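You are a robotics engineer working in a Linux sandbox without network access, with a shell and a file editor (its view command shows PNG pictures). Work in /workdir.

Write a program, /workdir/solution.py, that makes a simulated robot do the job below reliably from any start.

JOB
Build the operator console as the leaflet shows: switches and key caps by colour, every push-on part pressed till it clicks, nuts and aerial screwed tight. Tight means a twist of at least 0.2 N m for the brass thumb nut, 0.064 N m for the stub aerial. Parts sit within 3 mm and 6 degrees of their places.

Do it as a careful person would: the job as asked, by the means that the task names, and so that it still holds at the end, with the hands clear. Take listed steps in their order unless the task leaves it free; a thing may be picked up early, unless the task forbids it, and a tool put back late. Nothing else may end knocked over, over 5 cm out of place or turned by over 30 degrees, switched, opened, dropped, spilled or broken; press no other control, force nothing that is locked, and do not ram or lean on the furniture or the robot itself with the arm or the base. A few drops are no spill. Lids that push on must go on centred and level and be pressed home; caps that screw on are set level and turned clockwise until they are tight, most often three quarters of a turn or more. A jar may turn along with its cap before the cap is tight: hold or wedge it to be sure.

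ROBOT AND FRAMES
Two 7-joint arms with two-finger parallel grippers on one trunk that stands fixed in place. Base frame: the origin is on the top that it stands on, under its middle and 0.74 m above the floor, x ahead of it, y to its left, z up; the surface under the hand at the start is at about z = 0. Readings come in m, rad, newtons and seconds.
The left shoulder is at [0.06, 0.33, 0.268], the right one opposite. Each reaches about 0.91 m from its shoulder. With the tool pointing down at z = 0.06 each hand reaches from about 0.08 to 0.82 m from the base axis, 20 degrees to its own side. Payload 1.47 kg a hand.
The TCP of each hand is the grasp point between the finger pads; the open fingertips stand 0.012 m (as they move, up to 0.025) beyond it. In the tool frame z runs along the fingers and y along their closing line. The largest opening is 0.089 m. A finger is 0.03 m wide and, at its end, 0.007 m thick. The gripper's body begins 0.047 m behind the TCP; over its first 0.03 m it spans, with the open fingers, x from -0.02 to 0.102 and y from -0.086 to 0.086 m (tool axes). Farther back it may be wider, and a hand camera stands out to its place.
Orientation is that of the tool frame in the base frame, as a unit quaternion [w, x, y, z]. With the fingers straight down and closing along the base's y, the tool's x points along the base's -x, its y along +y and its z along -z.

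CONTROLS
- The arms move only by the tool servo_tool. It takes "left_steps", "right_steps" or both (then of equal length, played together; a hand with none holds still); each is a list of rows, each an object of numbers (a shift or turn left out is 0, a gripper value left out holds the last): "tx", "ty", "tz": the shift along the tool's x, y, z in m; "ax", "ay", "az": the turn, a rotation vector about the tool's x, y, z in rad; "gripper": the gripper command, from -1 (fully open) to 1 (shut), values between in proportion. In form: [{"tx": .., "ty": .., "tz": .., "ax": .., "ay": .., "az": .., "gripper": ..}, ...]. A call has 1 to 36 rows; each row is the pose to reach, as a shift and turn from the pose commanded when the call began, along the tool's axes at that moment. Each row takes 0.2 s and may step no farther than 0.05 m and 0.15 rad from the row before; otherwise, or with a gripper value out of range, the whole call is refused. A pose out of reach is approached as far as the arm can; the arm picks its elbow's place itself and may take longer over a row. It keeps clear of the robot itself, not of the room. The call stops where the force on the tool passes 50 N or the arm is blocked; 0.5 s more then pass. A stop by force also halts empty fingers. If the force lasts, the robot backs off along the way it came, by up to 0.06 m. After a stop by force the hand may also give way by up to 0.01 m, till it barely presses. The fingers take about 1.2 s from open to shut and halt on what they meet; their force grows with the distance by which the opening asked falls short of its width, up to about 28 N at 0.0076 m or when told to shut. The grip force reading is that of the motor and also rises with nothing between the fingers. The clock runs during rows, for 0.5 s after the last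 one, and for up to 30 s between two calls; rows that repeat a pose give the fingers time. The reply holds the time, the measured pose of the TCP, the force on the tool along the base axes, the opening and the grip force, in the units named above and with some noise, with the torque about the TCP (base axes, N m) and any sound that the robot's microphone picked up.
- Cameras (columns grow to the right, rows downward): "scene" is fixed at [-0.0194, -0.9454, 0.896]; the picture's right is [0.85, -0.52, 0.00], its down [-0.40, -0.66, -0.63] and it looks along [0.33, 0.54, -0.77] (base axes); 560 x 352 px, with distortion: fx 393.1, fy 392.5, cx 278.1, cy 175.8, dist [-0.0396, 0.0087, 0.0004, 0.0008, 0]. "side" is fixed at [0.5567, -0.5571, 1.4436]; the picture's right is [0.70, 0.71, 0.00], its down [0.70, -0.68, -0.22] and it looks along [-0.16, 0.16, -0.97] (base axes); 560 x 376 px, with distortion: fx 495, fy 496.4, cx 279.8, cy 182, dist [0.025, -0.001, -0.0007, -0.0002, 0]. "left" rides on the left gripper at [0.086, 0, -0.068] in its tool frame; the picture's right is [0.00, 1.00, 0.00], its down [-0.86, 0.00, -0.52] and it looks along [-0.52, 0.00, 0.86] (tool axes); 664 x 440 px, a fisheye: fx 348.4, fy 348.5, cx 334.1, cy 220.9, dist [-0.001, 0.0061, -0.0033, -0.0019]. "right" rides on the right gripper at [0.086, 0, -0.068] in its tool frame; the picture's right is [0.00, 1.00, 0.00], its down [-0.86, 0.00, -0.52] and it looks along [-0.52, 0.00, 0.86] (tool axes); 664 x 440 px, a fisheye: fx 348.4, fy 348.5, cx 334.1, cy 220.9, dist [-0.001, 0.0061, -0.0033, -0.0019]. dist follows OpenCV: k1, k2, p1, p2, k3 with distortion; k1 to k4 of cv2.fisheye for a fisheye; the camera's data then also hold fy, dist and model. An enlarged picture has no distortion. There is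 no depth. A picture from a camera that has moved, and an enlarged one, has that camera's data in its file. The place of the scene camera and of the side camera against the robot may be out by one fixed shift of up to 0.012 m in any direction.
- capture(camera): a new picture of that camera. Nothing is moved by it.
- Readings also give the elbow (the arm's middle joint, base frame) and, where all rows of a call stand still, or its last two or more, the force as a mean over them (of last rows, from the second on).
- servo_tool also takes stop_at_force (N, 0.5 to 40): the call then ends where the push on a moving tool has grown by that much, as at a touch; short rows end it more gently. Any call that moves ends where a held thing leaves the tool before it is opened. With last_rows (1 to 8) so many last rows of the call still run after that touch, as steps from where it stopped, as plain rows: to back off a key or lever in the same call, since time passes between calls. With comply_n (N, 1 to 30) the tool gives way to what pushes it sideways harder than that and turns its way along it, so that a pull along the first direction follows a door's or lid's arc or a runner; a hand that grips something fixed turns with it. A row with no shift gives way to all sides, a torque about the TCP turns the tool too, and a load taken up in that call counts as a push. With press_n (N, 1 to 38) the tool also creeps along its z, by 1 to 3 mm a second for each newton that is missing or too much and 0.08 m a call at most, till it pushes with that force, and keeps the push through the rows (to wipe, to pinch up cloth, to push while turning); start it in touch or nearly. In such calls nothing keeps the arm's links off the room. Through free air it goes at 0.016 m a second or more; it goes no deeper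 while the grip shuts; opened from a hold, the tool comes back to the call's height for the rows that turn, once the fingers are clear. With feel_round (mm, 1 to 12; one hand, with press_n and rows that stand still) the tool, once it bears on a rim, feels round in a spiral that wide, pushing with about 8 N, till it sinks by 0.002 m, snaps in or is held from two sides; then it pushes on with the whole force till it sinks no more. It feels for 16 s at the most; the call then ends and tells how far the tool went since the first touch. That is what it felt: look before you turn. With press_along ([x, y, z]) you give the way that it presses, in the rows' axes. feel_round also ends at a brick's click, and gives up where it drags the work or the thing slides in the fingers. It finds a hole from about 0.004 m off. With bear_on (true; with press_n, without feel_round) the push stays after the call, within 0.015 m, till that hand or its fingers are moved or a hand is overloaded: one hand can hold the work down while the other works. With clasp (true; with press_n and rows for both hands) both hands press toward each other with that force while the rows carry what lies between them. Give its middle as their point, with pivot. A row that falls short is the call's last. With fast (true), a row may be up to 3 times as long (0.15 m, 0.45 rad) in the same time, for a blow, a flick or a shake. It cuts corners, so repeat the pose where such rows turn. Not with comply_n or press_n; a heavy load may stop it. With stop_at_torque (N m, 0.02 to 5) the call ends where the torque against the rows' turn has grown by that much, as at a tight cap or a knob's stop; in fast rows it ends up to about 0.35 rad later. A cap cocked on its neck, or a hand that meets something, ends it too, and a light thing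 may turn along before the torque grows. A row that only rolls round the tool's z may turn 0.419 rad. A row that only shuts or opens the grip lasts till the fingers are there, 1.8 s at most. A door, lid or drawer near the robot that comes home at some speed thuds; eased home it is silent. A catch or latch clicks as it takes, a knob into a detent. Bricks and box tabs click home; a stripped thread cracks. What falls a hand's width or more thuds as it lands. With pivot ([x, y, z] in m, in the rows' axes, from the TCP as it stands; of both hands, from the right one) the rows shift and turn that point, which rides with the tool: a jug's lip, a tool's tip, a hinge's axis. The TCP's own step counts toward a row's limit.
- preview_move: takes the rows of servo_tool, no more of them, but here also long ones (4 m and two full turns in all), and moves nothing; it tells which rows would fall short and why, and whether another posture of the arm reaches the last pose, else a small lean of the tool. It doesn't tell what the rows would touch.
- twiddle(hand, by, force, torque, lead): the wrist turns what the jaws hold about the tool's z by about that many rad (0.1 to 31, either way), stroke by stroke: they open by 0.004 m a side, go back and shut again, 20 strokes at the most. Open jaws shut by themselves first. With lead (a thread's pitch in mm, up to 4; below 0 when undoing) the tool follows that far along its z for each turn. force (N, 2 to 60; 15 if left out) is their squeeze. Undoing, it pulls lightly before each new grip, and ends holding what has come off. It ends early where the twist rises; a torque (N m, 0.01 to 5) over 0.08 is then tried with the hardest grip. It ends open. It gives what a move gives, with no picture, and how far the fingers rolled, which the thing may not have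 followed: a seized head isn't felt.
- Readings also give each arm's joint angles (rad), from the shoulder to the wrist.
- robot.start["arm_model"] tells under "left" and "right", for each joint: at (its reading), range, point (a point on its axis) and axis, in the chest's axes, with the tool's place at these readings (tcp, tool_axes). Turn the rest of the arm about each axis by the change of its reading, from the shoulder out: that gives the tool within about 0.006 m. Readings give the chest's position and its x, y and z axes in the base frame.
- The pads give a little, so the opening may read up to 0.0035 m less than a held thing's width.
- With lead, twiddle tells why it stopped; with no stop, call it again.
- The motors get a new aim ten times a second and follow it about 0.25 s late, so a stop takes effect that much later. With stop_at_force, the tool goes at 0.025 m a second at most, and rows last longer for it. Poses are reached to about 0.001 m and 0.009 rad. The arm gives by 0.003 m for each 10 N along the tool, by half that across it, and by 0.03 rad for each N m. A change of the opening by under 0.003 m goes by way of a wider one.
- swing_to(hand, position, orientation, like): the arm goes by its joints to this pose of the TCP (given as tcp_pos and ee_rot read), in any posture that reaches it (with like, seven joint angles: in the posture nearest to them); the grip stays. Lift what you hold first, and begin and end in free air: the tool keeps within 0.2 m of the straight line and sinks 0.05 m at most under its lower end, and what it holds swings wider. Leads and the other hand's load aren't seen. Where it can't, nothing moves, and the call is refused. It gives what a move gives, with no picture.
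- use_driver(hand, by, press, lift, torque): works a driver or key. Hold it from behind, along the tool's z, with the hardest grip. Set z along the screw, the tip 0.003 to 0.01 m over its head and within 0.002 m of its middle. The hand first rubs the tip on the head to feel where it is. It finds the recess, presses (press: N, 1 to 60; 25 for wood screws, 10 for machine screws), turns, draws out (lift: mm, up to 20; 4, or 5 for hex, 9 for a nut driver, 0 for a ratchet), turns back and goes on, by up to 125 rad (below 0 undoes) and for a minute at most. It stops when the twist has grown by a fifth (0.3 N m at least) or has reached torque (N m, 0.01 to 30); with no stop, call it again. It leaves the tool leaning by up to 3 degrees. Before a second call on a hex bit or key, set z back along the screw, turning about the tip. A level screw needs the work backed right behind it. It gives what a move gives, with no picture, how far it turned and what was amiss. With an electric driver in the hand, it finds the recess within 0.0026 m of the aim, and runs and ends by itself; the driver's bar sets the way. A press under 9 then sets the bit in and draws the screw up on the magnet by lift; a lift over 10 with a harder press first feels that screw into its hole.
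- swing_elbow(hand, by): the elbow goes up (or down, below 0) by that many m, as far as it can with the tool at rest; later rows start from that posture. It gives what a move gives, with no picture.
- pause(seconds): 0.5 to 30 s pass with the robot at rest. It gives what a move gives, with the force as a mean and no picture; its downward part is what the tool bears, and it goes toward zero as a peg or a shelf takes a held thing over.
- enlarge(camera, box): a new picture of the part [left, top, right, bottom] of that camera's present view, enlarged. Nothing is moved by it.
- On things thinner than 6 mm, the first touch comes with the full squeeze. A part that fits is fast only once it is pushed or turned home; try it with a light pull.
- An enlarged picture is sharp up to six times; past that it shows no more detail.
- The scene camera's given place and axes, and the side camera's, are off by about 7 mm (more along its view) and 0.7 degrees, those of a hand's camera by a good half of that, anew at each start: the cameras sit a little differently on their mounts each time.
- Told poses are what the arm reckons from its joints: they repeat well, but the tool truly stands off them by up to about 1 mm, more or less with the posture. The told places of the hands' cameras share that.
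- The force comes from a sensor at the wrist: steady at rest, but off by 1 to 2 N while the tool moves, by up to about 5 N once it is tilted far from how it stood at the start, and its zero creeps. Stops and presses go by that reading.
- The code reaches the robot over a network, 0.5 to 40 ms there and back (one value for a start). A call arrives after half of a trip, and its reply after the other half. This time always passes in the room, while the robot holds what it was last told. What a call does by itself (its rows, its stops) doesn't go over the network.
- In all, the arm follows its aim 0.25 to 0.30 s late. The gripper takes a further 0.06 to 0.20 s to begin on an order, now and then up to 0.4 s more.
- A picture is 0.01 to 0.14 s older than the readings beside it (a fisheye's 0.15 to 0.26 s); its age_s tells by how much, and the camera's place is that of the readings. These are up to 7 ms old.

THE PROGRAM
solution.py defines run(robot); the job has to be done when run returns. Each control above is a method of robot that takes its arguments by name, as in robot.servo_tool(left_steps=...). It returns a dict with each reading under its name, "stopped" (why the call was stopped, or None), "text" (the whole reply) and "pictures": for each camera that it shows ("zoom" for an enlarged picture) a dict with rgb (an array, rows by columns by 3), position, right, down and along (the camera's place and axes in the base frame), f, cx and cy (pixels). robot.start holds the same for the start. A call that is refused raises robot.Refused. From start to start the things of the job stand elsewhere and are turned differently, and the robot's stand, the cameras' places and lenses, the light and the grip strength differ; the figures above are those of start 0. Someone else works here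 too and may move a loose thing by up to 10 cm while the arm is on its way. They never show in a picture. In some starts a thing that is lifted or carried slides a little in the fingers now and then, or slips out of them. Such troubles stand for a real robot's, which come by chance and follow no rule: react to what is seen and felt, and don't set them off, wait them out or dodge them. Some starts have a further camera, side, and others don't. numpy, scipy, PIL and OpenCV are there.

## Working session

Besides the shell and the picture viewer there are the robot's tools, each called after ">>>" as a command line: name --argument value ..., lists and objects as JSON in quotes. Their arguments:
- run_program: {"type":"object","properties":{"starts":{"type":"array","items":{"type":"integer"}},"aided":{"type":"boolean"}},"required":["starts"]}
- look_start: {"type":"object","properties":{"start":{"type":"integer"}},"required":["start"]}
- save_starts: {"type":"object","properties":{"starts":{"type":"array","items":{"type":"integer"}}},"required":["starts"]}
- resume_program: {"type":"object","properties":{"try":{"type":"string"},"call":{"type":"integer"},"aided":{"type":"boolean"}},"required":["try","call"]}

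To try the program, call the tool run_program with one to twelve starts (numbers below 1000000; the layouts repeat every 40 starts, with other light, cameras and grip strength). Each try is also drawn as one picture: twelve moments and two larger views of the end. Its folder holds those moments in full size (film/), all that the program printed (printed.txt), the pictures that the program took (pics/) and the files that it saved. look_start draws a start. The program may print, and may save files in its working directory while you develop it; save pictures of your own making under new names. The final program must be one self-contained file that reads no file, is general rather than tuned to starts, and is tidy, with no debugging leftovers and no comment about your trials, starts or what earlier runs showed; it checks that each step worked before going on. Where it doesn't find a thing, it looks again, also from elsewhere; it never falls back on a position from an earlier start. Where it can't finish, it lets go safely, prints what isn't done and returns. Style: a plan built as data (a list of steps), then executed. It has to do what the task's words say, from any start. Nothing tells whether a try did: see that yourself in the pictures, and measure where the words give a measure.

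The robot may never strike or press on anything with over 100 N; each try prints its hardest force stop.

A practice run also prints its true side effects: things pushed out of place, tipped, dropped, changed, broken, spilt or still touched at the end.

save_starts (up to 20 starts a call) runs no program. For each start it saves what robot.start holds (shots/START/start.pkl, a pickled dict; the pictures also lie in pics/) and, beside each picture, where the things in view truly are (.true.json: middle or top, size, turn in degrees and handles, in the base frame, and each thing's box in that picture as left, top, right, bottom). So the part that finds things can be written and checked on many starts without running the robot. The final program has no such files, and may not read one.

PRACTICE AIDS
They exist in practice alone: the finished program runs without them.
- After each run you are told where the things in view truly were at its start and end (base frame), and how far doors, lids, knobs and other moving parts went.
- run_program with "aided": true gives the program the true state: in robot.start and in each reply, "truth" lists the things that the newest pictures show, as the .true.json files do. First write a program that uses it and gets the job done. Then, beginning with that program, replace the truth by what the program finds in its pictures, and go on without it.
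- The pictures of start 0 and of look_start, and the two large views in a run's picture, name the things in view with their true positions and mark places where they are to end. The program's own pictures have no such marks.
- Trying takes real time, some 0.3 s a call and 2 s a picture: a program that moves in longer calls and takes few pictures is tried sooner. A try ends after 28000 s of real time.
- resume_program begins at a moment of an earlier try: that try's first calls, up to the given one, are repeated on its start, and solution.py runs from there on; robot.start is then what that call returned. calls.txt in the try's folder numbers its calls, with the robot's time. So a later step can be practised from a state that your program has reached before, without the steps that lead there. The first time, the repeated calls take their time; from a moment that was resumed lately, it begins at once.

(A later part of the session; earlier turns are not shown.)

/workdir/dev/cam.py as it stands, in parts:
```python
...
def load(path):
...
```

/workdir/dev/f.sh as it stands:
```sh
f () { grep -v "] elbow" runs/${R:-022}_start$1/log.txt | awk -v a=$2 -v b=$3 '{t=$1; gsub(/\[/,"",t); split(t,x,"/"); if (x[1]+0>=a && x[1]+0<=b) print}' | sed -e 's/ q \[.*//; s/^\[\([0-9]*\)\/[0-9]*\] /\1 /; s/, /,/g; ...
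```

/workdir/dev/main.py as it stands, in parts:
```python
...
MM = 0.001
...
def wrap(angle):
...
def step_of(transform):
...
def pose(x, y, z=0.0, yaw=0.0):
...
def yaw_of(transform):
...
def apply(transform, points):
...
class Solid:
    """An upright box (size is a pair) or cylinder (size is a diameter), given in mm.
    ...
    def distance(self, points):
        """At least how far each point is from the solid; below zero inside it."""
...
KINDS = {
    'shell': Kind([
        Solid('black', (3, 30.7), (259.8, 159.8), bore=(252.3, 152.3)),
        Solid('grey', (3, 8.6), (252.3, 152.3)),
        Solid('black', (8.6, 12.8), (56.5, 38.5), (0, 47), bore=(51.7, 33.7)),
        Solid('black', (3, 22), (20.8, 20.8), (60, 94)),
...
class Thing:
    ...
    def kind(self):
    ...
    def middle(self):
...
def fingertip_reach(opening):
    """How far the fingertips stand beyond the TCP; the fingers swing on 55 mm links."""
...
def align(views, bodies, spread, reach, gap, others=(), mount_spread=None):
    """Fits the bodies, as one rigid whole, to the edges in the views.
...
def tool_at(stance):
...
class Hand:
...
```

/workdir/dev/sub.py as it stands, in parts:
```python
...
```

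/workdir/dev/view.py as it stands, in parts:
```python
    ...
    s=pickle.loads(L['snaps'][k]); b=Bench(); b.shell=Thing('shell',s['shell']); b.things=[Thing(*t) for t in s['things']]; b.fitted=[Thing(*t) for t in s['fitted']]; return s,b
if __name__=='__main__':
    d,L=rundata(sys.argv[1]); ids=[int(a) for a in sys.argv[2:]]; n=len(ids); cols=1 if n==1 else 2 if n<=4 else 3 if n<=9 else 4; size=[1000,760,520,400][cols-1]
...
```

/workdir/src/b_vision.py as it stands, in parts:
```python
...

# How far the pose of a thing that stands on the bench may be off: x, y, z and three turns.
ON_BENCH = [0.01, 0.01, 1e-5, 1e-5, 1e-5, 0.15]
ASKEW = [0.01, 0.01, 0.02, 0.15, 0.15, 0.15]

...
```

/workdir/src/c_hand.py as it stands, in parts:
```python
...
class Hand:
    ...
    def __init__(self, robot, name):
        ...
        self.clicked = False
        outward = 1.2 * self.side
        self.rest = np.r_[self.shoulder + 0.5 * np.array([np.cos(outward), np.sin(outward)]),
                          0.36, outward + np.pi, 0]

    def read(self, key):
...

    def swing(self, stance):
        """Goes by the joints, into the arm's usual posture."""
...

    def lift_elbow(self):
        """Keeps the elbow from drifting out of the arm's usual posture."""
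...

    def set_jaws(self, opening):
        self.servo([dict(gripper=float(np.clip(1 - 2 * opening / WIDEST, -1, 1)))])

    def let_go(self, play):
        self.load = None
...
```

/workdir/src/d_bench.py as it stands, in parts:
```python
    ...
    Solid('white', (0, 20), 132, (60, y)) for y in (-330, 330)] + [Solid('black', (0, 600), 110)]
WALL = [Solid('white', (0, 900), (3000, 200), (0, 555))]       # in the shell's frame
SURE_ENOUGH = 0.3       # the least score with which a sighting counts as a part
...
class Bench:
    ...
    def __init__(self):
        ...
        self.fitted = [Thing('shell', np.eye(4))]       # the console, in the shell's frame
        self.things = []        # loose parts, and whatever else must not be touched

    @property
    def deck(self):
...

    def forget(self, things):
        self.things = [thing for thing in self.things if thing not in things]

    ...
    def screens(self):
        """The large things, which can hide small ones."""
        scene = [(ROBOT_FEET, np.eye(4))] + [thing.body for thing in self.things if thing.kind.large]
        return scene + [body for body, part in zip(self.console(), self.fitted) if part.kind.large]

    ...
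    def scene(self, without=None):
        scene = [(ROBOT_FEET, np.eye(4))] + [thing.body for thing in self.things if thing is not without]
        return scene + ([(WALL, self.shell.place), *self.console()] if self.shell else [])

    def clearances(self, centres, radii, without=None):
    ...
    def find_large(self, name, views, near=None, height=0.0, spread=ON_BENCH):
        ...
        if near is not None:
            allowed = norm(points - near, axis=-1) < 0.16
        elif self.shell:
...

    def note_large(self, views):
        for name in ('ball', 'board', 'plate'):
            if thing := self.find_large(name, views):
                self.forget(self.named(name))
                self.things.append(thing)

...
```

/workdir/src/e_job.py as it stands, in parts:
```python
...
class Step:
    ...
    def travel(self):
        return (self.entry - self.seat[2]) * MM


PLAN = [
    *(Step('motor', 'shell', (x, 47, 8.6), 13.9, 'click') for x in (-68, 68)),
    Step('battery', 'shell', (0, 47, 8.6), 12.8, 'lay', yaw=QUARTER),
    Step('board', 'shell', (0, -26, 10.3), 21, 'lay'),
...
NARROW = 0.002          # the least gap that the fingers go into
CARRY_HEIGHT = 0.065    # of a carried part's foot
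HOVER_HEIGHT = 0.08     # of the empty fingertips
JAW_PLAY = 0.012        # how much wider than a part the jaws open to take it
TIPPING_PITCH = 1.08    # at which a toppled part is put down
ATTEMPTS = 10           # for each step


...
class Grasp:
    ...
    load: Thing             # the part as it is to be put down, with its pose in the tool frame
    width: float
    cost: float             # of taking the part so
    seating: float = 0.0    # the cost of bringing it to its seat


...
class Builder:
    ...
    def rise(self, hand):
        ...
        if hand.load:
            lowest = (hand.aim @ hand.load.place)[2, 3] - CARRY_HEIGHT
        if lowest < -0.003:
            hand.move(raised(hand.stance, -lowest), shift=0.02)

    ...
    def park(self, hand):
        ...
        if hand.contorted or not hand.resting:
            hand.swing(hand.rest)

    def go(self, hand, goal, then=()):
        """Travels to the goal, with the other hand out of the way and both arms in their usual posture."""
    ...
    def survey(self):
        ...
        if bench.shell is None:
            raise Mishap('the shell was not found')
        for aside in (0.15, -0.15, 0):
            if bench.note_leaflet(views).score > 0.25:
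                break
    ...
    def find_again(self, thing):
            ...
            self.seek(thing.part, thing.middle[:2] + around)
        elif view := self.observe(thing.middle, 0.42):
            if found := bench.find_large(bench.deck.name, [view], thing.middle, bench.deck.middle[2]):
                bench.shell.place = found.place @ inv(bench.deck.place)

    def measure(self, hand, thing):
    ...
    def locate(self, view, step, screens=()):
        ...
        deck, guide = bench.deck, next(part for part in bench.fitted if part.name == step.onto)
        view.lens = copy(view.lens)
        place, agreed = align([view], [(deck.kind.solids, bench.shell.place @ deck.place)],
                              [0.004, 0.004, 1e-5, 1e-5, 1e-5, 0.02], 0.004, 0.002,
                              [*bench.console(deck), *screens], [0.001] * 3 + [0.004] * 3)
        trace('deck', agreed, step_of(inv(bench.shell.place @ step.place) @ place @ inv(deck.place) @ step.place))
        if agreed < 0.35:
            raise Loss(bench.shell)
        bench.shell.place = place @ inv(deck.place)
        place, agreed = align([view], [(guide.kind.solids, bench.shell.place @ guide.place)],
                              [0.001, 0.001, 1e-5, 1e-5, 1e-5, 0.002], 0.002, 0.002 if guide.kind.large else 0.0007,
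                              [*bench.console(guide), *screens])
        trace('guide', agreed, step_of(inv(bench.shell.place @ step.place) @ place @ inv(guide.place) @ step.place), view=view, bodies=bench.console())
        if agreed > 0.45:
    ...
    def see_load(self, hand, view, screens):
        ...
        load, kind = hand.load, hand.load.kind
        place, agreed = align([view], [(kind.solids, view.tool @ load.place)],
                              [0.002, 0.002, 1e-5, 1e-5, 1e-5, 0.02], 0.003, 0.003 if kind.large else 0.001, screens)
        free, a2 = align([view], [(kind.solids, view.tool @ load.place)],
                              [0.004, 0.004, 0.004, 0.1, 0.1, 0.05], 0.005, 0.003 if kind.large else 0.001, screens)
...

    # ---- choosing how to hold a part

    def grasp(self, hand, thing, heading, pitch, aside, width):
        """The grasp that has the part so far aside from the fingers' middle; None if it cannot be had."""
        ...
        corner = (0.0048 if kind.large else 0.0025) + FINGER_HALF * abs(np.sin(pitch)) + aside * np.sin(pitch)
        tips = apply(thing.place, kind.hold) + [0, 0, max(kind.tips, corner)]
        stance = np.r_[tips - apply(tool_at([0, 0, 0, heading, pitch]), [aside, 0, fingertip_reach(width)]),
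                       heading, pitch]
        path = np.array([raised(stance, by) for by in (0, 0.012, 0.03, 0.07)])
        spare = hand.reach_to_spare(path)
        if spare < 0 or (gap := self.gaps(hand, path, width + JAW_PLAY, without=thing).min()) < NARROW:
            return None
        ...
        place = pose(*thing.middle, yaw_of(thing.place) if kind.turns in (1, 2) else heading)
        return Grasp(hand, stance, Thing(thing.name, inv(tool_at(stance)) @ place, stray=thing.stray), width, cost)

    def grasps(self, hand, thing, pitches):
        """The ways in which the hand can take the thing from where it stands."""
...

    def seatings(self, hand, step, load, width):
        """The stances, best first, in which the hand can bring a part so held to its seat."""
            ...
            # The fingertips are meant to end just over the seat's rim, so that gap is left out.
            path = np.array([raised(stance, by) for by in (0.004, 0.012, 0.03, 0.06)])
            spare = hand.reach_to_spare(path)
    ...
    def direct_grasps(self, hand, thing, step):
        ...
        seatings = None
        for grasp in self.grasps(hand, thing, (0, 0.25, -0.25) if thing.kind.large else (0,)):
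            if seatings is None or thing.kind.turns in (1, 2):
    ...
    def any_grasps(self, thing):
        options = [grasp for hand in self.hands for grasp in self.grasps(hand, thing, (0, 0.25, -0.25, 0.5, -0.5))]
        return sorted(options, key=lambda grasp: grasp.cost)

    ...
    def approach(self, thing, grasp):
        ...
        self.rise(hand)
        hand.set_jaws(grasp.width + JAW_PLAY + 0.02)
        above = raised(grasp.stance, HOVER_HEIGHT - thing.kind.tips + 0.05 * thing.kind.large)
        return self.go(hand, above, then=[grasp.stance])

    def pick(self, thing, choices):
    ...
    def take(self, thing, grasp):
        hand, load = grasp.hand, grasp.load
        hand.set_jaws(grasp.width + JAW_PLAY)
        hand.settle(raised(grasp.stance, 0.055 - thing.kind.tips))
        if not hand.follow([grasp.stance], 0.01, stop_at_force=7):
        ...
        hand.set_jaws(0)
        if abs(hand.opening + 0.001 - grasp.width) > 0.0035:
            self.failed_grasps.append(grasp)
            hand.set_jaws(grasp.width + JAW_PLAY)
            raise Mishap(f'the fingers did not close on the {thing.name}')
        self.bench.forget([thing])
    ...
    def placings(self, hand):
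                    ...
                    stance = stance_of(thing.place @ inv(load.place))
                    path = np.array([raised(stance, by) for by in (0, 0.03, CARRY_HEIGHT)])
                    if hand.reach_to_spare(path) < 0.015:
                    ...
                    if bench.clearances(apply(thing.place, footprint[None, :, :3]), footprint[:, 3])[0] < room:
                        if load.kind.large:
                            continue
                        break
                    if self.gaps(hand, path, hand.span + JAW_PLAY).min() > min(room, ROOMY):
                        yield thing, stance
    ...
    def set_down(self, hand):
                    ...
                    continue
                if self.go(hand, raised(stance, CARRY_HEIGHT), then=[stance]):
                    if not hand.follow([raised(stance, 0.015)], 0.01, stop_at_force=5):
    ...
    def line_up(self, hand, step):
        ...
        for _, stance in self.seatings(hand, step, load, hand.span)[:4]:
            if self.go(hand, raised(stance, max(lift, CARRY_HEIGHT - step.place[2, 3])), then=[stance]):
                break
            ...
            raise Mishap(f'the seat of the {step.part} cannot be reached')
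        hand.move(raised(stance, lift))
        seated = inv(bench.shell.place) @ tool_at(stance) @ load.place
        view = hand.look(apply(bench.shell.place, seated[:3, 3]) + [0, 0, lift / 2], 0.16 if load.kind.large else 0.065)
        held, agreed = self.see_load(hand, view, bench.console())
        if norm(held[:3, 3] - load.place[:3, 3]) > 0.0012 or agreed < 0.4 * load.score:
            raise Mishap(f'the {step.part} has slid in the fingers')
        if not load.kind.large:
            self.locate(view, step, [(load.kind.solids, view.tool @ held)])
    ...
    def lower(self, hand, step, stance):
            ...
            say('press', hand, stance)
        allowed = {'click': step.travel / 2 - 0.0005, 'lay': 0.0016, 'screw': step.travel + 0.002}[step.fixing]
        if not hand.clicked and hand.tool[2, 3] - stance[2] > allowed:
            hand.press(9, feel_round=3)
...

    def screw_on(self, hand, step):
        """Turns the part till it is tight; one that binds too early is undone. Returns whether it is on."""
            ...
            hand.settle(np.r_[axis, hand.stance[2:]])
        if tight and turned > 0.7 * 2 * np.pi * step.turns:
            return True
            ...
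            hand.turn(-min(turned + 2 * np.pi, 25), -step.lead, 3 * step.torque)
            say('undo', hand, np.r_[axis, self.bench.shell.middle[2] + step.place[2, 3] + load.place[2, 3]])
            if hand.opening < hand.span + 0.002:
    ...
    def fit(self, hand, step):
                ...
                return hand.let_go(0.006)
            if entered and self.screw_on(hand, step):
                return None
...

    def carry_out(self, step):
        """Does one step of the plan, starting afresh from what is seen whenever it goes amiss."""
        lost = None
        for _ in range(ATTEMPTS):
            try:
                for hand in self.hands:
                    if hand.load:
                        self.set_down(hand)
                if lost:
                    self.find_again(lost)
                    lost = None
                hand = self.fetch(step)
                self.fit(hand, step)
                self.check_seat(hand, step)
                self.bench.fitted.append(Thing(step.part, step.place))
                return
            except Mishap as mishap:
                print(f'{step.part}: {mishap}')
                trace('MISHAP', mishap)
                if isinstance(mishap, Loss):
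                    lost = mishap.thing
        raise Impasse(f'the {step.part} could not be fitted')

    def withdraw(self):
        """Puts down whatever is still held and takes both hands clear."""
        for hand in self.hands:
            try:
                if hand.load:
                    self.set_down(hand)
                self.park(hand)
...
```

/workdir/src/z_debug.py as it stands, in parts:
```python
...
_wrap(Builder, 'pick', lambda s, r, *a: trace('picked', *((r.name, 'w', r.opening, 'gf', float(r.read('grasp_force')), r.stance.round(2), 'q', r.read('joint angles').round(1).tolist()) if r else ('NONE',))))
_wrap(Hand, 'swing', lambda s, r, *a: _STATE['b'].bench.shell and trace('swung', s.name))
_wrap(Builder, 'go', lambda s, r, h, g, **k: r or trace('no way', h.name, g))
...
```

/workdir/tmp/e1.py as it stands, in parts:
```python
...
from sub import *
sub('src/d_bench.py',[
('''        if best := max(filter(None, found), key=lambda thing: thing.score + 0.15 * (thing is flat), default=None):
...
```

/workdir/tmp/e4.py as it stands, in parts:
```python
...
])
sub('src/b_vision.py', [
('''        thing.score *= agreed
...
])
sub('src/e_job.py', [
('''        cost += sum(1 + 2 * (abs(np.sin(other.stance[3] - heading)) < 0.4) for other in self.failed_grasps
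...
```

```bash
cd /workdir/dev; grep -c swung ../runs/022_start*/log.txt ../runs/018_start*/log.txt | tr '\n' ' ' | sed 's/\.\.\/runs\///g; s/\/log.txt//g'; echo; python3 -c "
import pickle,glob
s=pickle.load(open(glob.glob('/workdir/shots/*/start.pkl')[0],'rb')); m=s['arm_model']['right']; print([j['range'] for j in m['joints']] if 'joints' in m else m)"; cat > t_g.py <<'E'
from view import *
main.trace=lambda *a,**k: None
d,L=rundata('022_start75'); s,B=builder(L,2); t=B.bench.named('battery')[0]; print(t.middle)
for h in B.hands:
  for idx in range(4):
    hd=yaw_of(t.place)+idx*np.pi/2; w=t.kind.widths[idx%2]
    for pitch in (0,.25,-.25,.5,-.5):
        aside=-.016*pitch; corner=.0025+FINGER_HALF*abs(np.sin(pitch))+aside*np.sin(pitch); tips=t.middle+[0,0,max(t.kind.tips,corner)]
        st=np.r_[tips-apply(tool_at([0,0,0,hd,pitch]),[aside,0,fingertip_reach(w)]),hd,pitch]; path=np.array([raised(st,b) for b in(0,.012,.03,.07)])
        sp=h.reach_to_spare(path)
        if sp<-.02: continue
        C,R=h.spheres(path,w+.012,None); best=(9,)
        for n,(so,pl) in zip(['feet']+[x.name for x in B.bench.things if x is not t]+['wall']+[x.name for x in B.bench.fitted],B.bench.scene(t)):
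            for q in so:
                g=q.distance(apply(inv(pl),C.reshape(-1,3))).reshape(4,-1)-R
                if g.min()<best[0]: i=np.unravel_index(g.argmin(),g.shape); best=(g.min(),n,i[0],apply(inv(tool_at(path[i[0]])),C[i]).round(3),R[i[1]])
        print(h.name,round(wrap(hd),2),pitch,'spare',round(sp,3),round(best[0]*1000,1),*best[1:])
E
python3 t_g.py; RAW=1 python3 view.py 022_start75 33
```

```text
022_start32:1 022_start33:1 022_start36:1 022_start37:1 022_start38:2 022_start39:3 022_start42:1 022_start48:1 022_start56:4 022_start58:9 022_start66:3 022_start75:1 018_start19:0 018_start20:0 018_start21:0 018_start22:0 018_start23:0 018_start24:0 018_start25:0 018_start27:2 018_start28:0 018_start29:0 018_start30:0 018_start31:0 
{'at': [1.27706, -0.79063, -0.70092, 2.16787, -0.47909, 1.62211, -2.43055], 'range': [[-3.05433, 3.05433], [-2.02458, 2.05949], [-3.05433, 3.05433], [-0.05236, 3.15905], [-3.05433, 3.05433], [-1.65806, 3.10669], [-3.05433, 3.05433]], 'point': [[0.06, -0.33, 0.0], [0.06, -0.33, 0.0], [-0.0003, -0.5294, 0.2061], [0.0403, -0.5121, 0.2346], [0.3193, -0.3176, 0.3218], [0.3193, -0.3176, 0.3218], [0.3771, -0.2678, 0.225]], 'axis': [[0.0, 0.0, 1.0], [-0.9572, 0.2895, 0.0], [-0.2058, -0.6804, 0.7034], [-0.6002, 0.6554, 0.4584], [0.7549, 0.6537, 0.0538], [-0.6545, 0.756, -0.0022], [0.0034, 0.0001, -1.0]], 'slides': [False, False, False, False, False, False, False], 'tcp': [0.3776, -0.2678, 0.0752], 'tool_axes': [[-1.0, -0.0026, -0.0034], [-0.0026, 1.0, 0.0], [0.0034, 0.0001, -1.0]]}
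[ 0.6496 -0.1442  0.    ]
right 1.55 0 spare 0.092 -39.8 leaflet 0 [ 0.092  0.    -0.083] 0.021
right 1.55 0.25 spare 0.069 -29.9 leaflet 0 [ 0.092  0.    -0.083] 0.021
right 1.55 -0.25 spare 0.11 -52.0 leaflet 0 [ 0.092  0.    -0.083] 0.021
right 1.55 0.5 spare 0.042 -1.9 leaflet 2 [ 0.092  0.    -0.083] 0.021
right 1.55 -0.5 spare 0.123 -65.9 leaflet 0 [ 0.092  0.    -0.083] 0.021
right 3.13 0 spare 0.092 -8.8 leaflet 3 [ 0.     0.049 -0.053] 0.016
right 3.13 0.25 spare 0.153 -8.5 leaflet 2 [ 0.     0.049 -0.053] 0.016
right 3.13 -0.25 spare 0.027 -9.1 leaflet 3 [ 0.     0.049 -0.053] 0.016
right 3.13 0.5 spare 0.203 -8.2 leaflet 2 [ 0.     0.049 -0.053] 0.016
right -1.59 0 spare 0.092 -8.8 leaflet 2 [-0.036 -0.    -0.1  ] 0.029
right -1.59 0.25 spare 0.11 -34.2 leaflet 1 [-0.036  0.    -0.1  ] 0.029
right -1.59 -0.25 spare 0.069 -7.4 ball 0 [ 0.092 -0.    -0.083] 0.021
right -1.59 0.5 spare 0.123 -53.7 leaflet 0 [-0.036 -0.    -0.1  ] 0.029
right -1.59 -0.5 spare 0.042 -21.9 ball 0 [ 0.092 -0.    -0.083] 0.021
left 1.55 0.25 spare -0.007 -29.9 leaflet 0 [ 0.092  0.    -0.083] 0.021
left 1.55 0.5 spare 0.025 -1.9 leaflet 2 [ 0.092  0.    -0.083] 0.021
left 3.13 0.25 spare 0.004 -8.5 leaflet 2 [ 0.     0.049 -0.053] 0.016
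left 3.13 0.5 spare 0.046 -8.2 leaflet 2 [ 0.     0.049 -0.053] 0.016
left -1.59 -0.25 spare -0.007 -7.4 ball 0 [ 0.092 -0.    -0.083] 0.021
left -1.59 -0.5 spare 0.025 -21.9 ball 0 [ 0.092 -0.    -0.083] 0.021
left -0.02 -0.25 spare 0.004 -8.5 leaflet 2 [ 0.    -0.049 -0.053] 0.016
left -0.02 -0.5 spare 0.046 -8.2 leaflet 2 [-0.    -0.049 -0.053] 0.016
```

View /workdir/runs/022_start75/film.png

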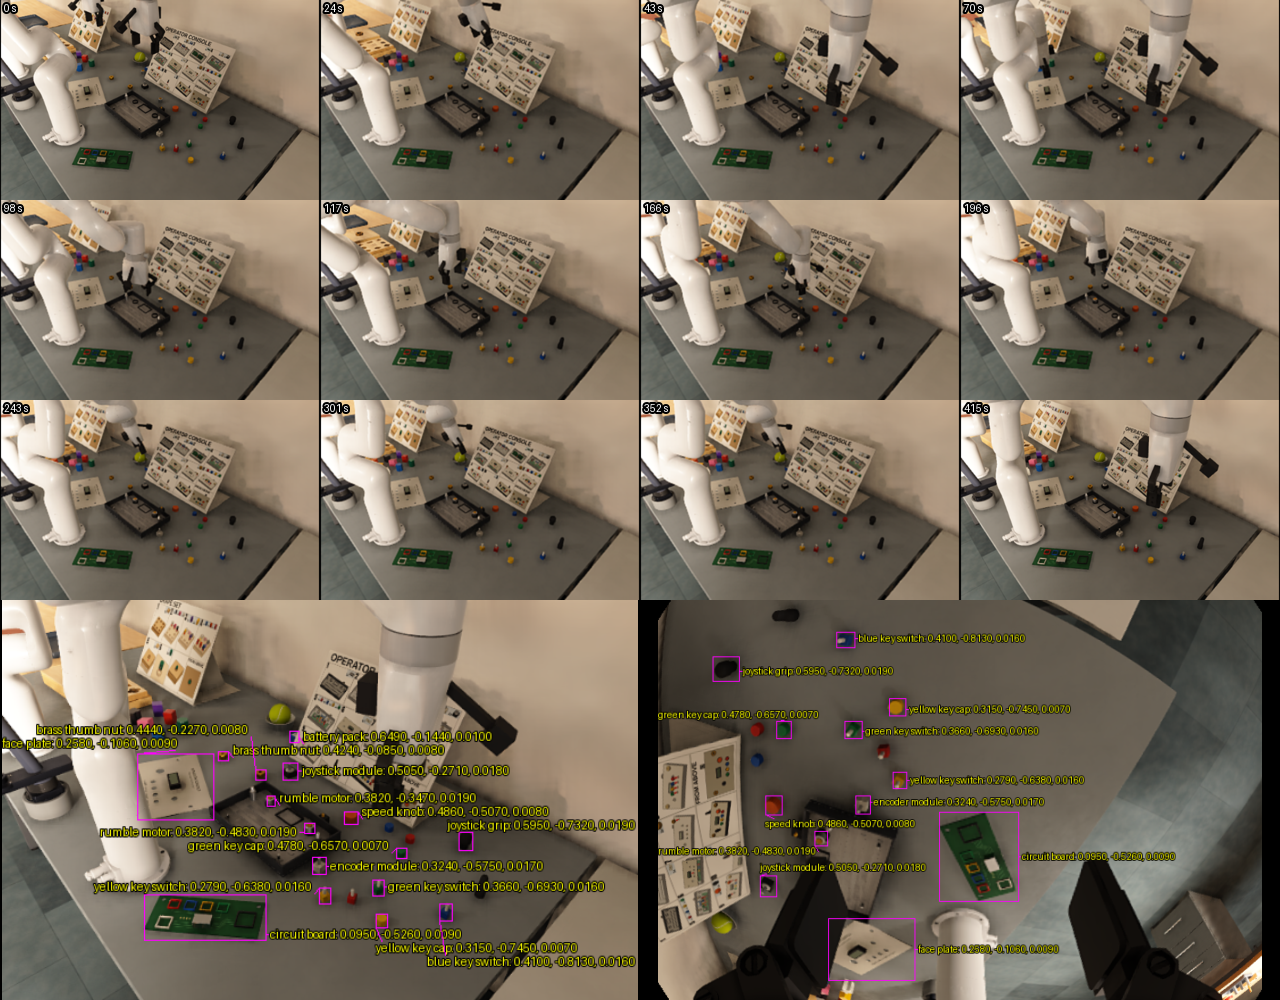

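```bash
cd /workdir/dev; cat > t_loc.py <<'E'
from view import *
import time
main.trace=lambda *a,**k: None
def world(v):
    s,th,fi=v.rec['world']; b=Bench(); b.shell=Thing('shell',s.copy()); b.things=[Thing(*t) for t in th]; b.fitted=[Thing(*t) for t in fi]; return b
def cases(runs,every=1):
    for r in runs:
        d,L=rundata(r); last=None
        for rec in L['views']:
            if rec['tag']=='' and rec['world'] is not None: last=None
            if 'guide' not in rec['tag'] or rec['i']%every: continue
            v=getview(d,L,rec['i']); b=world(v); step=PLAN[len(b.fitted)-1]
            k=[t for t in rec['tag'].split()].index('guide'); ref=rec['bodies'][k][0][1]
            snapm=pickle.loads(L['snaps'][0])['lens'][0 if rec['hand']=='right' else 1][0]; cam=v.lens.mount.copy(); v.lens.mount=snapm
            if rec['load']: scr=[(KINDS[rec['load'][0]].solids,v.tool@rec['load'][1])]
            elif 'after' in rec['tag']: scr=[(KINDS[step.part].solids,b.shell.place@step.place)]
            else: scr=[]
            yield r,v,b,step,ref,scr,cam
def whole(v,b,scr,mode):
    v.lens=copy(v.lens); P=b.shell.place
    if mode=='deck':
        dk=b.deck; pl,ag=align([v],[(dk.kind.solids,P@dk.place)],[.004,.004,1e-5,1e-5,1e-5,.02],.004,.002,[*b.console(dk),*scr],[.001]*3+[.004]*3); return pl@inv(dk.place),ag
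    if mode=='all4': return align([v],b.console(),[.004,.004,1e-5,1e-5,1e-5,.02],.004,.002,scr)
    if mode=='all8': return align([v],b.console(),[.006,.006,1e-5,1e-5,1e-5,.03],.008,.002,scr)
    if mode=='all12': return align([v],b.console(),[.01,.01,1e-5,1e-5,1e-5,.05],.014,.002,scr)
if __name__=='__main__':
    rng=np.random.default_rng(0); out=[]; t=time.time()
    for r,v,b,step,ref,scr,cam in cases(sys.argv[2:],2):
        lens=v.lens; P=b.shell.place.copy()
        for size in (0,.004,.009):
            a=rng.uniform(0,7); b.shell.place=(ref@pose(size*np.cos(a),size*np.sin(a),0,size*3*rng.normal())) if size else P
            for mode in('deck','all4','all8','all12'):
                v.lens=lens; pl,ag=whole(v,b,scr,mode); e=norm((pl@step.place-ref@step.place)[:2,3])
                out.append((r,v.rec['i'],step.part,'after' in v.rec['tag'],size,mode,e,ag))
    pickle.dump(out,open(sys.argv[1],'wb')); print(len(out),time.time()-t)
E
(OMP_NUM_THREADS=1 timeout 560 python3 t_loc.py ../tmp/a.pkl 022_start58 022_start33 018_start20 022_start39 &  OMP_NUM_THREADS=1 timeout 560 python3 t_loc.py ../tmp/b.pkl 022_start48 022_start66 022_start37 022_start38; wait); cat > t_loc2.py <<'E'
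import pickle,numpy as np
R=pickle.load(open('../tmp/a.pkl','rb'))+pickle.load(open('../tmp/b.pkl','rb'))
for size in sorted({r[4] for r in R}):
  for mode in dict.fromkeys(r[5] for r in R):
    a=np.array([r[6:8] for r in R if r[4]==size and r[5]==mode]); ok=a[:,0]<.002
    print(size,mode,len(a),'ok %.2f'%ok.mean(),'err',(np.percentile(a[ok,0],[50,90])*1000).round(2),'agreed ok',np.percentile(a[ok,1],[0,2,10,50]).round(2),'bad',np.percentile(a[~ok,1],[50,90,100]).round(2) if (~ok).any() else '')
E
python3 t_loc2.py
```

```text
936 146.58986282348633
924 146.72398257255554
0 deck 155 ok 1.00 err [0. 0.] agreed ok [0.5  0.69 0.78 0.87] bad 
0 all4 155 ok 0.99 err [0.24 0.6 ] agreed ok [0.53 0.58 0.65 0.76] bad [0.6 0.6 0.6]
0 all8 155 ok 0.99 err [0.24 0.64] agreed ok [0.53 0.56 0.65 0.76] bad [0.61 0.61 0.61]
0 all12 155 ok 0.99 err [0.24 0.64] agreed ok [0.53 0.57 0.65 0.76] bad [0.61 0.61 0.61]
0.004 deck 155 ok 0.93 err [0.29 0.38] agreed ok [0.23 0.61 0.74 0.84] bad [0.55 0.78 0.78]
0.004 all4 155 ok 0.94 err [0.25 0.64] agreed ok [0.28 0.56 0.64 0.76] bad [0.31 0.51 0.61]
0.004 all8 155 ok 0.99 err [0.24 0.61] agreed ok [0.52 0.56 0.64 0.76] bad [0.61 0.61 0.61]
0.004 all12 155 ok 0.99 err [0.24 0.64] agreed ok [0.52 0.57 0.65 0.76] bad [0.61 0.61 0.61]
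0.009 deck 155 ok 0.06 err [0.6  1.25] agreed ok [0.47 0.48 0.53 0.76] bad [0.27 0.45 0.9 ]
0.009 all4 155 ok 0.04 err [0.23 1.27] agreed ok [0.26 0.3  0.46 0.77] bad [0.2  0.31 0.5 ]
0.009 all8 155 ok 0.74 err [0.25 0.68] agreed ok [0.38 0.48 0.62 0.75] bad [0.3  0.39 0.61]
0.009 all12 155 ok 0.99 err [0.24 0.64] agreed ok [0.52 0.57 0.65 0.76] bad [0.45 0.57 0.61]
```

```bash
cd /workdir; tail -8 runs/022_start32/calls.txt; cp solution.py tmp/sol_022.py; cat > solution.py <<'E'
import numpy as np
from scipy.spatial.transform import Rotation
def quat(heading,pitch=0): return np.roll(Rotation.from_euler('ZY',[heading,pitch+np.pi]).as_quat(),1).tolist()
def run(robot):
    s=robot.start; print(s['right_joint angles'],s['right_tcp_pos'],s['right_ee_rot'],s['right_elbow'],s['left_tcp_pos'])
    for r,b,z,tw,like in [(.5,-1.2,.36,0,1),(.5,-1.2,.36,0,2),(.5,-1.2,.3,0,1),(.5,-1.2,.42,0,1),(.5,-1.2,.36,.6,1),(.5,-1.2,.36,-.6,1),(.42,-1.2,.36,0,1),(.58,-1.2,.36,0,1),(.5,-.9,.36,0,1),(.5,-1.5,.36,0,1),(.4,-.9,.3,0,1)]:
        p=[.06+r*np.cos(b),-.33+r*np.sin(b),z]
        try:
            o=robot.swing_to(hand='right',position=p,orientation=quat(b+np.pi+tw),like=[b*1.,0,0,1.9,0,1.3,-tw] if like==2 else [-b*-1.*-1,0,0,1.9,0,1.3,-tw])
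            print('OK',r,b,z,tw,like,o['right_joint angles'],o['time_s']); break
        except robot.Refused as e: print('refused',r,b,z,tw,like,e)
E
grep -n "posture = " src/c_hand.py
```

```text
348 458.4 s servo_tool
349 458.4 s preview_move
350 461.4 s servo_tool
351 462.5 s swing_elbow
352 462.6 s preview_move
353 463.6 s servo_tool
354 463.6 s preview_move
355 464.6 s servo_tool
232:        posture = [-self.side * self.bearing(stance), 0, 0, 1.9, 0, 1.3, self.side * self.twist(stance)]
```

```bash
cd /workdir; sed -i 's/like=\[b\*1.,0,0,1.9,0,1.3,-tw\] if like==2 else \[-b\*-1.\*-1,0,0,1.9,0,1.3,-tw\]/like=[b,0.,0.,1.9,0.,1.3,-float(tw)] if like==1 else [b+.5,-.1,-.5,1.9,0.,1.3,-float(tw)]/' solution.py; python3 -m py_compile solution.py; grep -c "like==1" solution.py
```

```text
1
```

>>> resume_program --try "022_start32" --call 351

```text
start 32: the program ran to its end; ended at 466 s after 7 calls; force stops 0; side effects: oc switch blue is still touched; picture: runs/023_start32/film.png
truly, at the start (base frame, m): battery pack middle [0.425, 0.047, 0.01], turned -1.0 degrees; circuit board middle [0.062, -0.527, 0.009], turned 74.0 degrees; face plate middle [0.253, 0.05, 0.009], turned -100.0 degrees; rumble motor middle [0.42, -0.128, 0.011], turned 167.0 degrees; brass thumb nut middle [0.39, 0.115, 0.008], turned -29.0 degrees; rumble motor middle [0.443, -0.376, 0.011], turned -12.0 degrees; brass thumb nut middle [0.412, -0.027, 0.008], turned -111.0 degrees; joystick module middle [0.441, -0.194, 0.018], turned 132.0 degrees; joystick grip middle [0.447, -0.433, 0.019], turned 137.0 degrees; encoder module middle [0.583, -0.55, 0.017], turned 23.0 degrees; speed knob middle [0.492, -0.673, 0.008], turned -156.0 degrees; green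 key switch middle [0.251, -0.502, 0.016], turned -58.0 degrees; green key cap middle [0.29, -0.558, 0.007], turned -141.0 degrees; yellow key switch middle [0.166, -0.396, 0.016], turned -21.0 degrees; yellow key cap middle [0.204, -0.609, 0.007], turned -62.0 degrees; blue key switch middle [0.419, -0.543, 0.016], turned -15.0 degrees
truly, at the end (base frame, m): battery pack middle [0.333, -0.264, 0.018], turned -90.0 degrees; circuit board middle [0.26, -0.265, 0.019], turned -90.0 degrees; face plate middle [0.253, 0.05, 0.009], turned -100.0 degrees; rumble motor middle [0.332, -0.333, 0.019], turned -171.0 degrees; brass thumb nut middle [0.39, 0.115, 0.008], turned -29.0 degrees; rumble motor middle [0.332, -0.197, 0.019], turned -12.0 degrees; brass thumb nut middle [0.412, -0.027, 0.008], turned -111.0 degrees; joystick module middle [0.264, -0.193, 0.031], turned 90.0 degrees; joystick grip middle [0.447, -0.433, 0.019], turned 137.0 degrees; encoder module middle [0.284, -0.333, 0.03], turned 90.0 degrees; speed knob middle [0.492, -0.673, 0.008], turned -156.0 degrees; green key switch middle [0.251, -0.502, 0.016], turned -58.0 degrees; green key cap middle [0.29, -0.558, 0.007], turned -141.0 degrees; yellow key switch middle [0.166, -0.396, 0.016], turned -21.0 degrees; yellow key cap middle [0.204, -0.609, 0.007], turned -62.0 degrees; blue key switch middle [0.212, -0.722, 0.345], turned -68.0 degrees
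[0.784, -0.26, -1.801, 1.56, -0.255, 1.522, 0.19] [0.2411, -0.7957, 0.3598] [0.001, 0.825, -0.566, 0.0] [0.0351, -0.428, 0.548] [0.2406, 0.7954, 0.3602]
refused 0.5 -1.2 0.36 0 1 it found no way there; nothing moved
refused 0.5 -1.2 0.36 0 2 it found no way there; nothing moved
refused 0.5 -1.2 0.3 0 1 it found no way there; nothing moved
refused 0.5 -1.2 0.42 0 1 it found no way there; nothing moved
refused 0.5 -1.2 0.36 0.6 1 it found no way there; nothing moved
refused 0.5 -1.2 0.36 -0.6 1 it found no way there; nothing moved
OK 0.42 -1.2 0.36 0 1 [-1.164, -0.194, -0.033, 1.869, -0.003, 1.466, 0.0] 465.6
```

```bash
cd /workdir; cat > tmp/e2.py <<'E'
import sys; sys.path.insert(0,'dev')
from sub import *
sub('src/c_hand.py',[
('''        outward = 1.2 * self.side
        self.rest = np.r_[self.shoulder + 0.5 * np.array([np.cos(outward), np.sin(outward)]),
                          0.36, outward + np.pi, 0]
''','''        self.rest = self.perch(0.5)

    def perch(self, reach):
        """A stance high up at the arm's own side, out of the other's way."""
        outward = 1.2 * self.side
        return np.r_[self.shoulder + reach * np.array([np.cos(outward), np.sin(outward)]), 0.36, outward + np.pi, 0]
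'''),
('''    def set_jaws(self, opening):
        self.servo([dict(gripper=float(np.clip(1 - 2 * opening / WIDEST, -1, 1)))])
''','''    def set_jaws(self, opening):
        if abs(opening - self.opening) > 0.002:
            self.servo([dict(gripper=float(np.clip(1 - 2 * opening / WIDEST, -1, 1)))])
'''),
])
cut('src/c_hand.py','    def swing(self, stance):','    def lift_elbow','''    def swing_home(self):
        """Goes to rest by the joints, into the arm's usual posture."""
        for stance in map(self.perch, (0.42, 0.5, 0.35, 0.56)):
            turn = Rotation.from_matrix(tool_at(stance)[:3, :3])
            with suppress(self.robot.Refused):
                self.reading = self.robot.swing_to(hand=self.name, position=stance[:3].tolist(),
                                                   orientation=np.roll(turn.as_quat(), 1).tolist(),
                                                   like=[-1.2, 0, 0, 1.9, 0, 1.3, 0])
                self.aim = self.tool
                self.move(self.rest)
                break
        if not self.resting:
            raise Mishap(f'the {self.name} hand found no way to its rest')

''')
sub('src/d_bench.py',[
('''        self.things = []        # loose parts, and whatever else must not be touched
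''','''        self.things = []        # loose parts, and whatever else must not be touched
        self.fixtures = [(ROBOT_FEET, np.eye(4))]
'''),
('''        scene = [(ROBOT_FEET, np.eye(4))] + [thing.body for thing in self.things if thing.kind.large]
''','''        scene = self.fixtures[:1] + [thing.body for thing in self.things if thing.kind.large]
'''),
('''        scene = [(ROBOT_FEET, np.eye(4))] + [thing.body for thing in self.things if thing is not without]
        return scene + ([(WALL, self.shell.place), *self.console()] if self.shell else [])
''','''        scene = self.fixtures + [thing.body for thing in self.things if thing is not without]
        return scene + (self.console() if self.shell else [])
'''),
('norm(points - near, axis=-1) < 0.16','norm(points - near, axis=-1) < 0.3'),
('''        for name in ('ball', 'board', 'plate'):
            if thing := self.find_large(name, views):
''','''        for name in ('ball', 'board', 'plate'):
            if all(part.name != name for part in self.fitted) and (thing := self.find_large(name, views)):
'''),
("WALL = [Solid('white', (0, 900), (3000, 200), (0, 555))]       # in the shell's frame","WALL = [Solid('white', (0, 900), (3000, 200), (0, 555))]       # from where the shell first stands"),
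])
sub('src/e_job.py',[
('''CARRY_HEIGHT = 0.065    # of a carried part's foot
''',''),
('''ATTEMPTS = 10           # for each step
''','''ATTEMPTS = 12           # for each step

# Holds as (pitch, offset of the part from the fingers' middle); a leaning finger uses its lower corner.
LEANING_HOLDS = [(pitch, -0.016 * pitch) for pitch in (0, 0.25, -0.25, 0.5, -0.5)]
CRAMPED_HOLDS = [(pitch, aside) for pitch in np.linspace(-0.6, 0.6, 11) for aside in np.linspace(-0.02, 0.02, 9)]


def carry_height(kind):
    """Of a carried part's foot; a large one may pivot in the fingers and then hangs lower."""
    return 0.115 if kind.large else 0.065


def hover_height(kind):
    """By how much the hand stands above its grasp to look at a part."""
    return HOVER_HEIGHT - kind.tips + 0.05 * kind.large
'''),
('''    width: float
    cost: float  ''','''    width: float
    play: float
    cost: float  '''),
('''            lowest = (hand.aim @ hand.load.place)[2, 3] - CARRY_HEIGHT
''','''            lowest = (hand.aim @ hand.load.place)[2, 3] - carry_height(hand.load.kind)
'''),
('''            hand.swing(hand.rest)

    def go''','''            hand.swing_home()

    def go'''),
('''            hand.swing(hand.rest)
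        views''','''            hand.swing_home()
        views'''),
('''            raise Mishap('the shell was not found')
''','''            raise Mishap('the shell was not found')
        bench.fixtures[1:] = [(WALL, bench.shell.place)]
'''),
('''        elif view := self.observe(thing.middle, 0.42):
            if found := bench.find_large(bench.deck.name, [view], thing.middle, bench.deck.middle[2]):
                bench.shell.place = found.place @ inv(bench.deck.place)
''','''        elif views := [view for y in (-0.2, 0.2, 0) if (view := self.observe(thing.middle + [0, y, 0], 0.42))]:
            if found := bench.find_large(bench.deck.name, views, thing.middle, bench.deck.middle[2]):
                bench.shell.place = found.place @ inv(bench.deck.place)
            for view in views:
                bench.scan(view, view.eye, 0.36)
'''),
('''        view.lens = copy(view.lens)
        place, agreed = align([view], [(deck.kind.solids, bench.shell.place @ deck.place)],
                              [0.004, 0.004, 1e-5, 1e-5, 1e-5, 0.02], 0.004, 0.002,
                              [*bench.console(deck), *screens], [0.001] * 3 + [0.004] * 3)
''','''        place, agreed = align([view], bench.console(), level(0.01, 0.05), 0.014, 0.002, screens)
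        trace('whole', agreed, step_of(inv(bench.shell.place @ step.place) @ place @ step.place))
        if agreed < 0.45:
            raise Loss(bench.shell)
        bench.shell.place, view.lens = place, copy(view.lens)
        place, agreed = align([view], [(deck.kind.solids, bench.shell.place @ deck.place)], level(0.001, 0.005),
                              0.002, 0.002, [*bench.console(deck), *screens], [0.001] * 3 + [0.004] * 3)
'''),
('''        if agreed < 0.35:
            raise Loss(bench.shell)
        bench.shell.place = place @ inv(deck.place)
        place, agreed = align([view], [(guide.kind.solids, bench.shell.place @ guide.place)],
                              [0.001, 0.001, 1e-5, 1e-5, 1e-5, 0.002], 0.002, 0.002 if guide.kind.large else 0.0007,
                              [*bench.console(guide), *screens])
''','''        bench.shell.place = place @ inv(deck.place)
        place, agreed = align([view], [(guide.kind.solids, bench.shell.place @ guide.place)], level(0.001, 0.002),
                              0.002, 0.002 if guide.kind.large else 0.0007, [*bench.console(guide), *screens])
'''),
('''        place, agreed = align([view], [(kind.solids, view.tool @ load.place)],
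                              [0.002, 0.002, 1e-5, 1e-5, 1e-5, 0.02], 0.003, 0.003 if kind.large else 0.001, screens)
''','''        place, agreed = align([view], [(kind.solids, view.tool @ load.place)], level(0.002, 0.02),
                              0.003, 0.003 if kind.large else 0.001, screens)
'''),
('''    # ---- choosing how''','''    def check_hold(self, hand, view):
        """The held part's pose in the tool frame, if it is still held as it was taken."""
        held, agreed = self.see_load(hand, view, self.bench.console())
        if norm(held[:3, 3] - hand.load.middle) > 0.0012 or agreed < (0.55 if hand.load.kind.large else 0.4) * hand.load.score:
            raise Mishap(f'the {hand.load.part} has slid in the fingers')
        return held

    # ---- choosing how'''),
('def grasp(self, hand, thing, heading, pitch, aside, width):','def grasp(self, hand, thing, heading, pitch, aside, width, play=JAW_PLAY):'),
('''        tips = apply(thing.place, kind.hold)''','''        if corner > kind.tips + (0.007 if kind.large else 0.0035):
            return None
        tips = apply(thing.place, kind.hold)'''),
('for by in (0, 0.012, 0.03, 0.07)])','for by in (0, 0.012, 0.035, hover_height(kind))])'),
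('self.gaps(hand, path, width + JAW_PLAY, without=thing)','self.gaps(hand, path, width + play, without=thing)'),
('''        return Grasp(hand, stance, Thing(thing.name, inv(tool_at(stance)) @ place, stray=thing.stray), width, cost)
''','''        load = Thing(thing.name, inv(tool_at(stance)) @ place, stray=thing.stray)
        return Grasp(hand, stance, load, width, play, cost)
'''),
('for by in (0.004, 0.012, 0.03, 0.06)])','for by in (0.004, 0.012, 0.03, carry_height(load.kind))])'),
('self.grasps(hand, thing, (0, 0.25, -0.25) if thing.kind.large else (0,))','self.grasps(hand, thing, [(0, 0), (0.25, 0), (-0.25, 0)] if thing.kind.large else [(0, 0)])'),
('''        options = [grasp for hand in self.hands for grasp in self.grasps(hand, thing, (0, 0.25, -0.25, 0.5, -0.5))]
''','''        """The grasps, best first, by which the thing can at least be moved elsewhere."""
        options = [grasp for hand in self.hands for grasp in self.grasps(hand, thing, LEANING_HOLDS)]
        if all(grasp.cost > 3 for grasp in options):
            options += [grasp for hand in self.hands for grasp in self.grasps(hand, thing, CRAMPED_HOLDS, 0.007)]
'''),
('''        hand.set_jaws(grasp.width + JAW_PLAY + 0.02)
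        above = raised(grasp.stance, HOVER_HEIGHT - thing.kind.tips + 0.05 * thing.kind.large)
        return self.go(hand, above, then=[grasp.stance])
''','''        hand.set_jaws(grasp.width + grasp.play)
        return self.go(hand, raised(grasp.stance, hover_height(thing.kind)), then=[grasp.stance])
'''),
('''        hand.set_jaws(grasp.width + JAW_PLAY)
        hand.settle(''','''        hand.set_jaws(grasp.width + grasp.play)
        hand.settle('''),
('''        if abs(hand.opening + 0.001 - grasp.width) > 0.0035:
            self.failed_grasps.append(grasp)
            hand.set_jaws(grasp.width + JAW_PLAY)
''','''        if not 0.72 * grasp.width < hand.opening < grasp.width + 0.0025:
            self.failed_grasps.append(grasp)
            hand.set_jaws(max(grasp.width + grasp.play, hand.opening + 0.004))
'''),
('for by in (0, 0.03, CARRY_HEIGHT)])','for by in (0, 0.03, carry_height(load.kind))])'),
('if self.go(hand, raised(stance, CARRY_HEIGHT), then=[stance]):','if self.go(hand, raised(stance, carry_height(thing.kind)), then=[stance]):'),
('max(lift, CARRY_HEIGHT - step.place[2, 3])','max(lift, carry_height(load.kind) - step.place[2, 3])'),
('''        hand.move(raised(stance, lift))
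''','''        if load.kind.large:
            self.check_hold(hand, hand.look((hand.tool @ load.place)[:3, 3], 0.12))
        hand.move(raised(stance, lift))
'''),
('''        held, agreed = self.see_load(hand, view, bench.console())
        if norm(held[:3, 3] - load.place[:3, 3]) > 0.0012 or agreed < 0.4 * load.score:
            raise Mishap(f'the {step.part} has slid in the fingers')
''','''        held = self.check_hold(hand, view)
'''),
("""        allowed = {'click': step.travel / 2 - 0.0005, 'lay': 0.0016, 'screw': step.travel + 0.002}[step.fixing]
""","""        allowed = {'click': step.travel / 2 - 0.0005, 'lay': 0.0016, 'screw': step.thread + 0.0029}[step.fixing]
"""),
('''        return (self.entry - self.seat[2]) * MM
''','''        return (self.entry - self.seat[2]) * MM

    @property
    def thread(self):
        return self.turns * self.lead * MM
'''),
('if entered and self.screw_on(hand, step):','if entered and self.screw_on(hand, step, stance):'),
])
cut('src/e_job.py','    def grasps(self, hand','    def seatings','''    def grasps(self, hand, thing, holds, play=JAW_PLAY):
        """The ways in which the hand can take the thing from where it stands."""
        kind = thing.kind
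        count = 2 * len(kind.widths) if kind.turns else 16
        for index in range(count):
            heading = yaw_of(thing.place) * bool(kind.turns) + index * 2 * np.pi / count
            width = kind.widths[index % len(kind.widths)]
            farthest = max(0.0101, kind.widths[(index + 1) % len(kind.widths)] / 2 - 0.004)
            for pitch, aside in holds:
                if abs(aside) < farthest and (grasp := self.grasp(hand, thing, heading, pitch, aside, width, play)):
                    grasp.cost += 1.5 * abs(pitch) + 50 * abs(aside) + 0.6 * (kind.large and index % 2) + (play < JAW_PLAY)
                    yield grasp

''')
cut('src/e_job.py','    def screw_on(self','        if tight and turned >','''    def screw_on(self, hand, step, stance):
        """Turns the part till it is tight; one that binds too early is undone. Returns whether it is on."""
        load, axis, turned = hand.load, np.r_[hand.tool[:2, 3], stance[2:]], 0.0
        hand.load = None
        for _ in range(9):
            rolled, tight = hand.turn(10, step.lead, 1.5 * step.torque)
            turned += rolled
            say('turn', hand, axis)
            if hand.opening < hand.span / 2:
                raise Loss(Thing(step.part, self.bench.shell.place @ step.place))
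            if tight:
                break
            # The hand drifts a little with each stroke.
            hand.settle(raised(axis, max(step.thread - turned / (2 * np.pi) * step.lead * MM, 0)))
''')
sub('src/e_job.py',[("say('undo', hand, np.r_[axis, self.bench.shell.middle[2] + step.place[2, 3] + load.place[2, 3]])","say('undo', hand, axis)")])
cut('src/e_job.py','    def carry_out(self','    def withdraw','''    def carry_out(self, step):
        """Does one step of the plan, starting afresh from what is seen whenever it goes amiss."""
        bench, lost, fast = self.bench, None, False
        for _ in range(ATTEMPTS):
            try:
                for hand in self.hands:
                    if hand.load:
                        self.set_down(hand)
                if lost:
                    self.find_again(lost)
                    lost = None
                # A part that was felt to go home, and then turns up on its seat, is not pulled at.
                if not (fast and (seated := bench.on_seat(step))):
                    fast, seated = False, []
                    hand = self.fetch(step)
                    self.fit(hand, step)
                    fast = step.fixing != 'lay'
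                    self.check_seat(hand, step)
                bench.forget(seated)
                bench.fitted.append(Thing(step.part, step.place))
                return
            except (Mishap, self.robot.Refused) as mishap:
                print(f'{step.part}: {mishap}')
                trace('MISHAP', mishap)
                if isinstance(mishap, Loss):
                    lost = mishap.thing
        raise Impasse(f'the {step.part} could not be fitted')

''')
sub('src/d_bench.py',[
('''    def forget(self, things):''','''    def on_seat(self, step):
        """The sightings of the step's part at its seat."""
        return [thing for thing in self.near((self.shell.place @ step.place)[:3, 3], 0.012) if thing.part == step.part]

    def forget(self, things):'''),
])
sub('src/b_vision.py',[
('''# How far the pose of a thing that stands on the bench may be off: x, y, z and three turns.
ON_BENCH = [0.01, 0.01, 1e-5, 1e-5, 1e-5, 0.15]
''','''def level(shift, turn):
    """How far the pose of a thing that stands level may be off: x, y, z and three turns."""
    return [shift, shift, 1e-5, 1e-5, 1e-5, turn]


ON_BENCH = level(0.01, 0.15)
'''),
])
sub('src/z_debug.py',[("_wrap(Hand, 'swing', ","_wrap(Hand, 'swing_home', ")])
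E
python3 tmp/e2.py && dev/build.sh; grep -n "CARRY_HEIGHT" src/*; grep -h "] held" runs/022_start*/log.txt runs/018_start*/log.txt | head -0; python3 - <<'E'
import re,glob
# ratio of agreement at the seat to that at the pick, large parts
for f in sorted(glob.glob('/workdir/runs/022_start*/log.txt')+glob.glob('/workdir/runs/018_start*/log.txt')):
    part=None; out=[]; first=None
    for l in open(f):
        if '=====' in l: part=l.split()[2]
        if part in('board','plate'):
            if 'measured' in l: first=None
            m=re.search(r'\] held ([\d.]+) .* free ([\d.]+) .*mm \[(.*?)\]mrad',l)
            if m:
                if first is None: first=float(m[1])
                else: out.append(f'{part[0]}{float(m[1])/first:.2f}({m[3].split(",")[1].strip()})')
    print(f.split('/')[-2],*out)
E
```

```text
built 1882
018_start19 b1.05(6) p0.97(1)
018_start20 b1.00(9) p0.99(1)
018_start21 b1.00(0) p0.94(-6)
018_start22 b0.15(-25) b1.15(-2) p0.95(5)
018_start23 b0.99(-4) p0.99(5)
018_start24 b0.23(1) b1.08(1) p0.28(0) p1.04(-5)
018_start25 b1.01(-3) p0.98(0)
018_start27
018_start28 b0.97(0)
018_start29 b1.00(2) p1.05(6)
018_start30
018_start31 b1.06(-3) p1.05(8)
022_start32 b0.86(-1)
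022_start33 b0.99(4) p0.96(2)
022_start36 b1.04(1) p0.48(-78)
022_start37 b0.91(-8) p0.95(4)
022_start38 b0.99(5) p0.97(2)
022_start39 b0.81(1) p0.97(2)
022_start42 b0.24(-66)
022_start48 b0.99(0) p0.99(-1)
022_start56 b1.03(-8) p0.32(204) p0.77(1) p0.86(1)
022_start58 b1.08(2) p1.02(5)
022_start66 b0.93(2) p0.91(9)
022_start75
```

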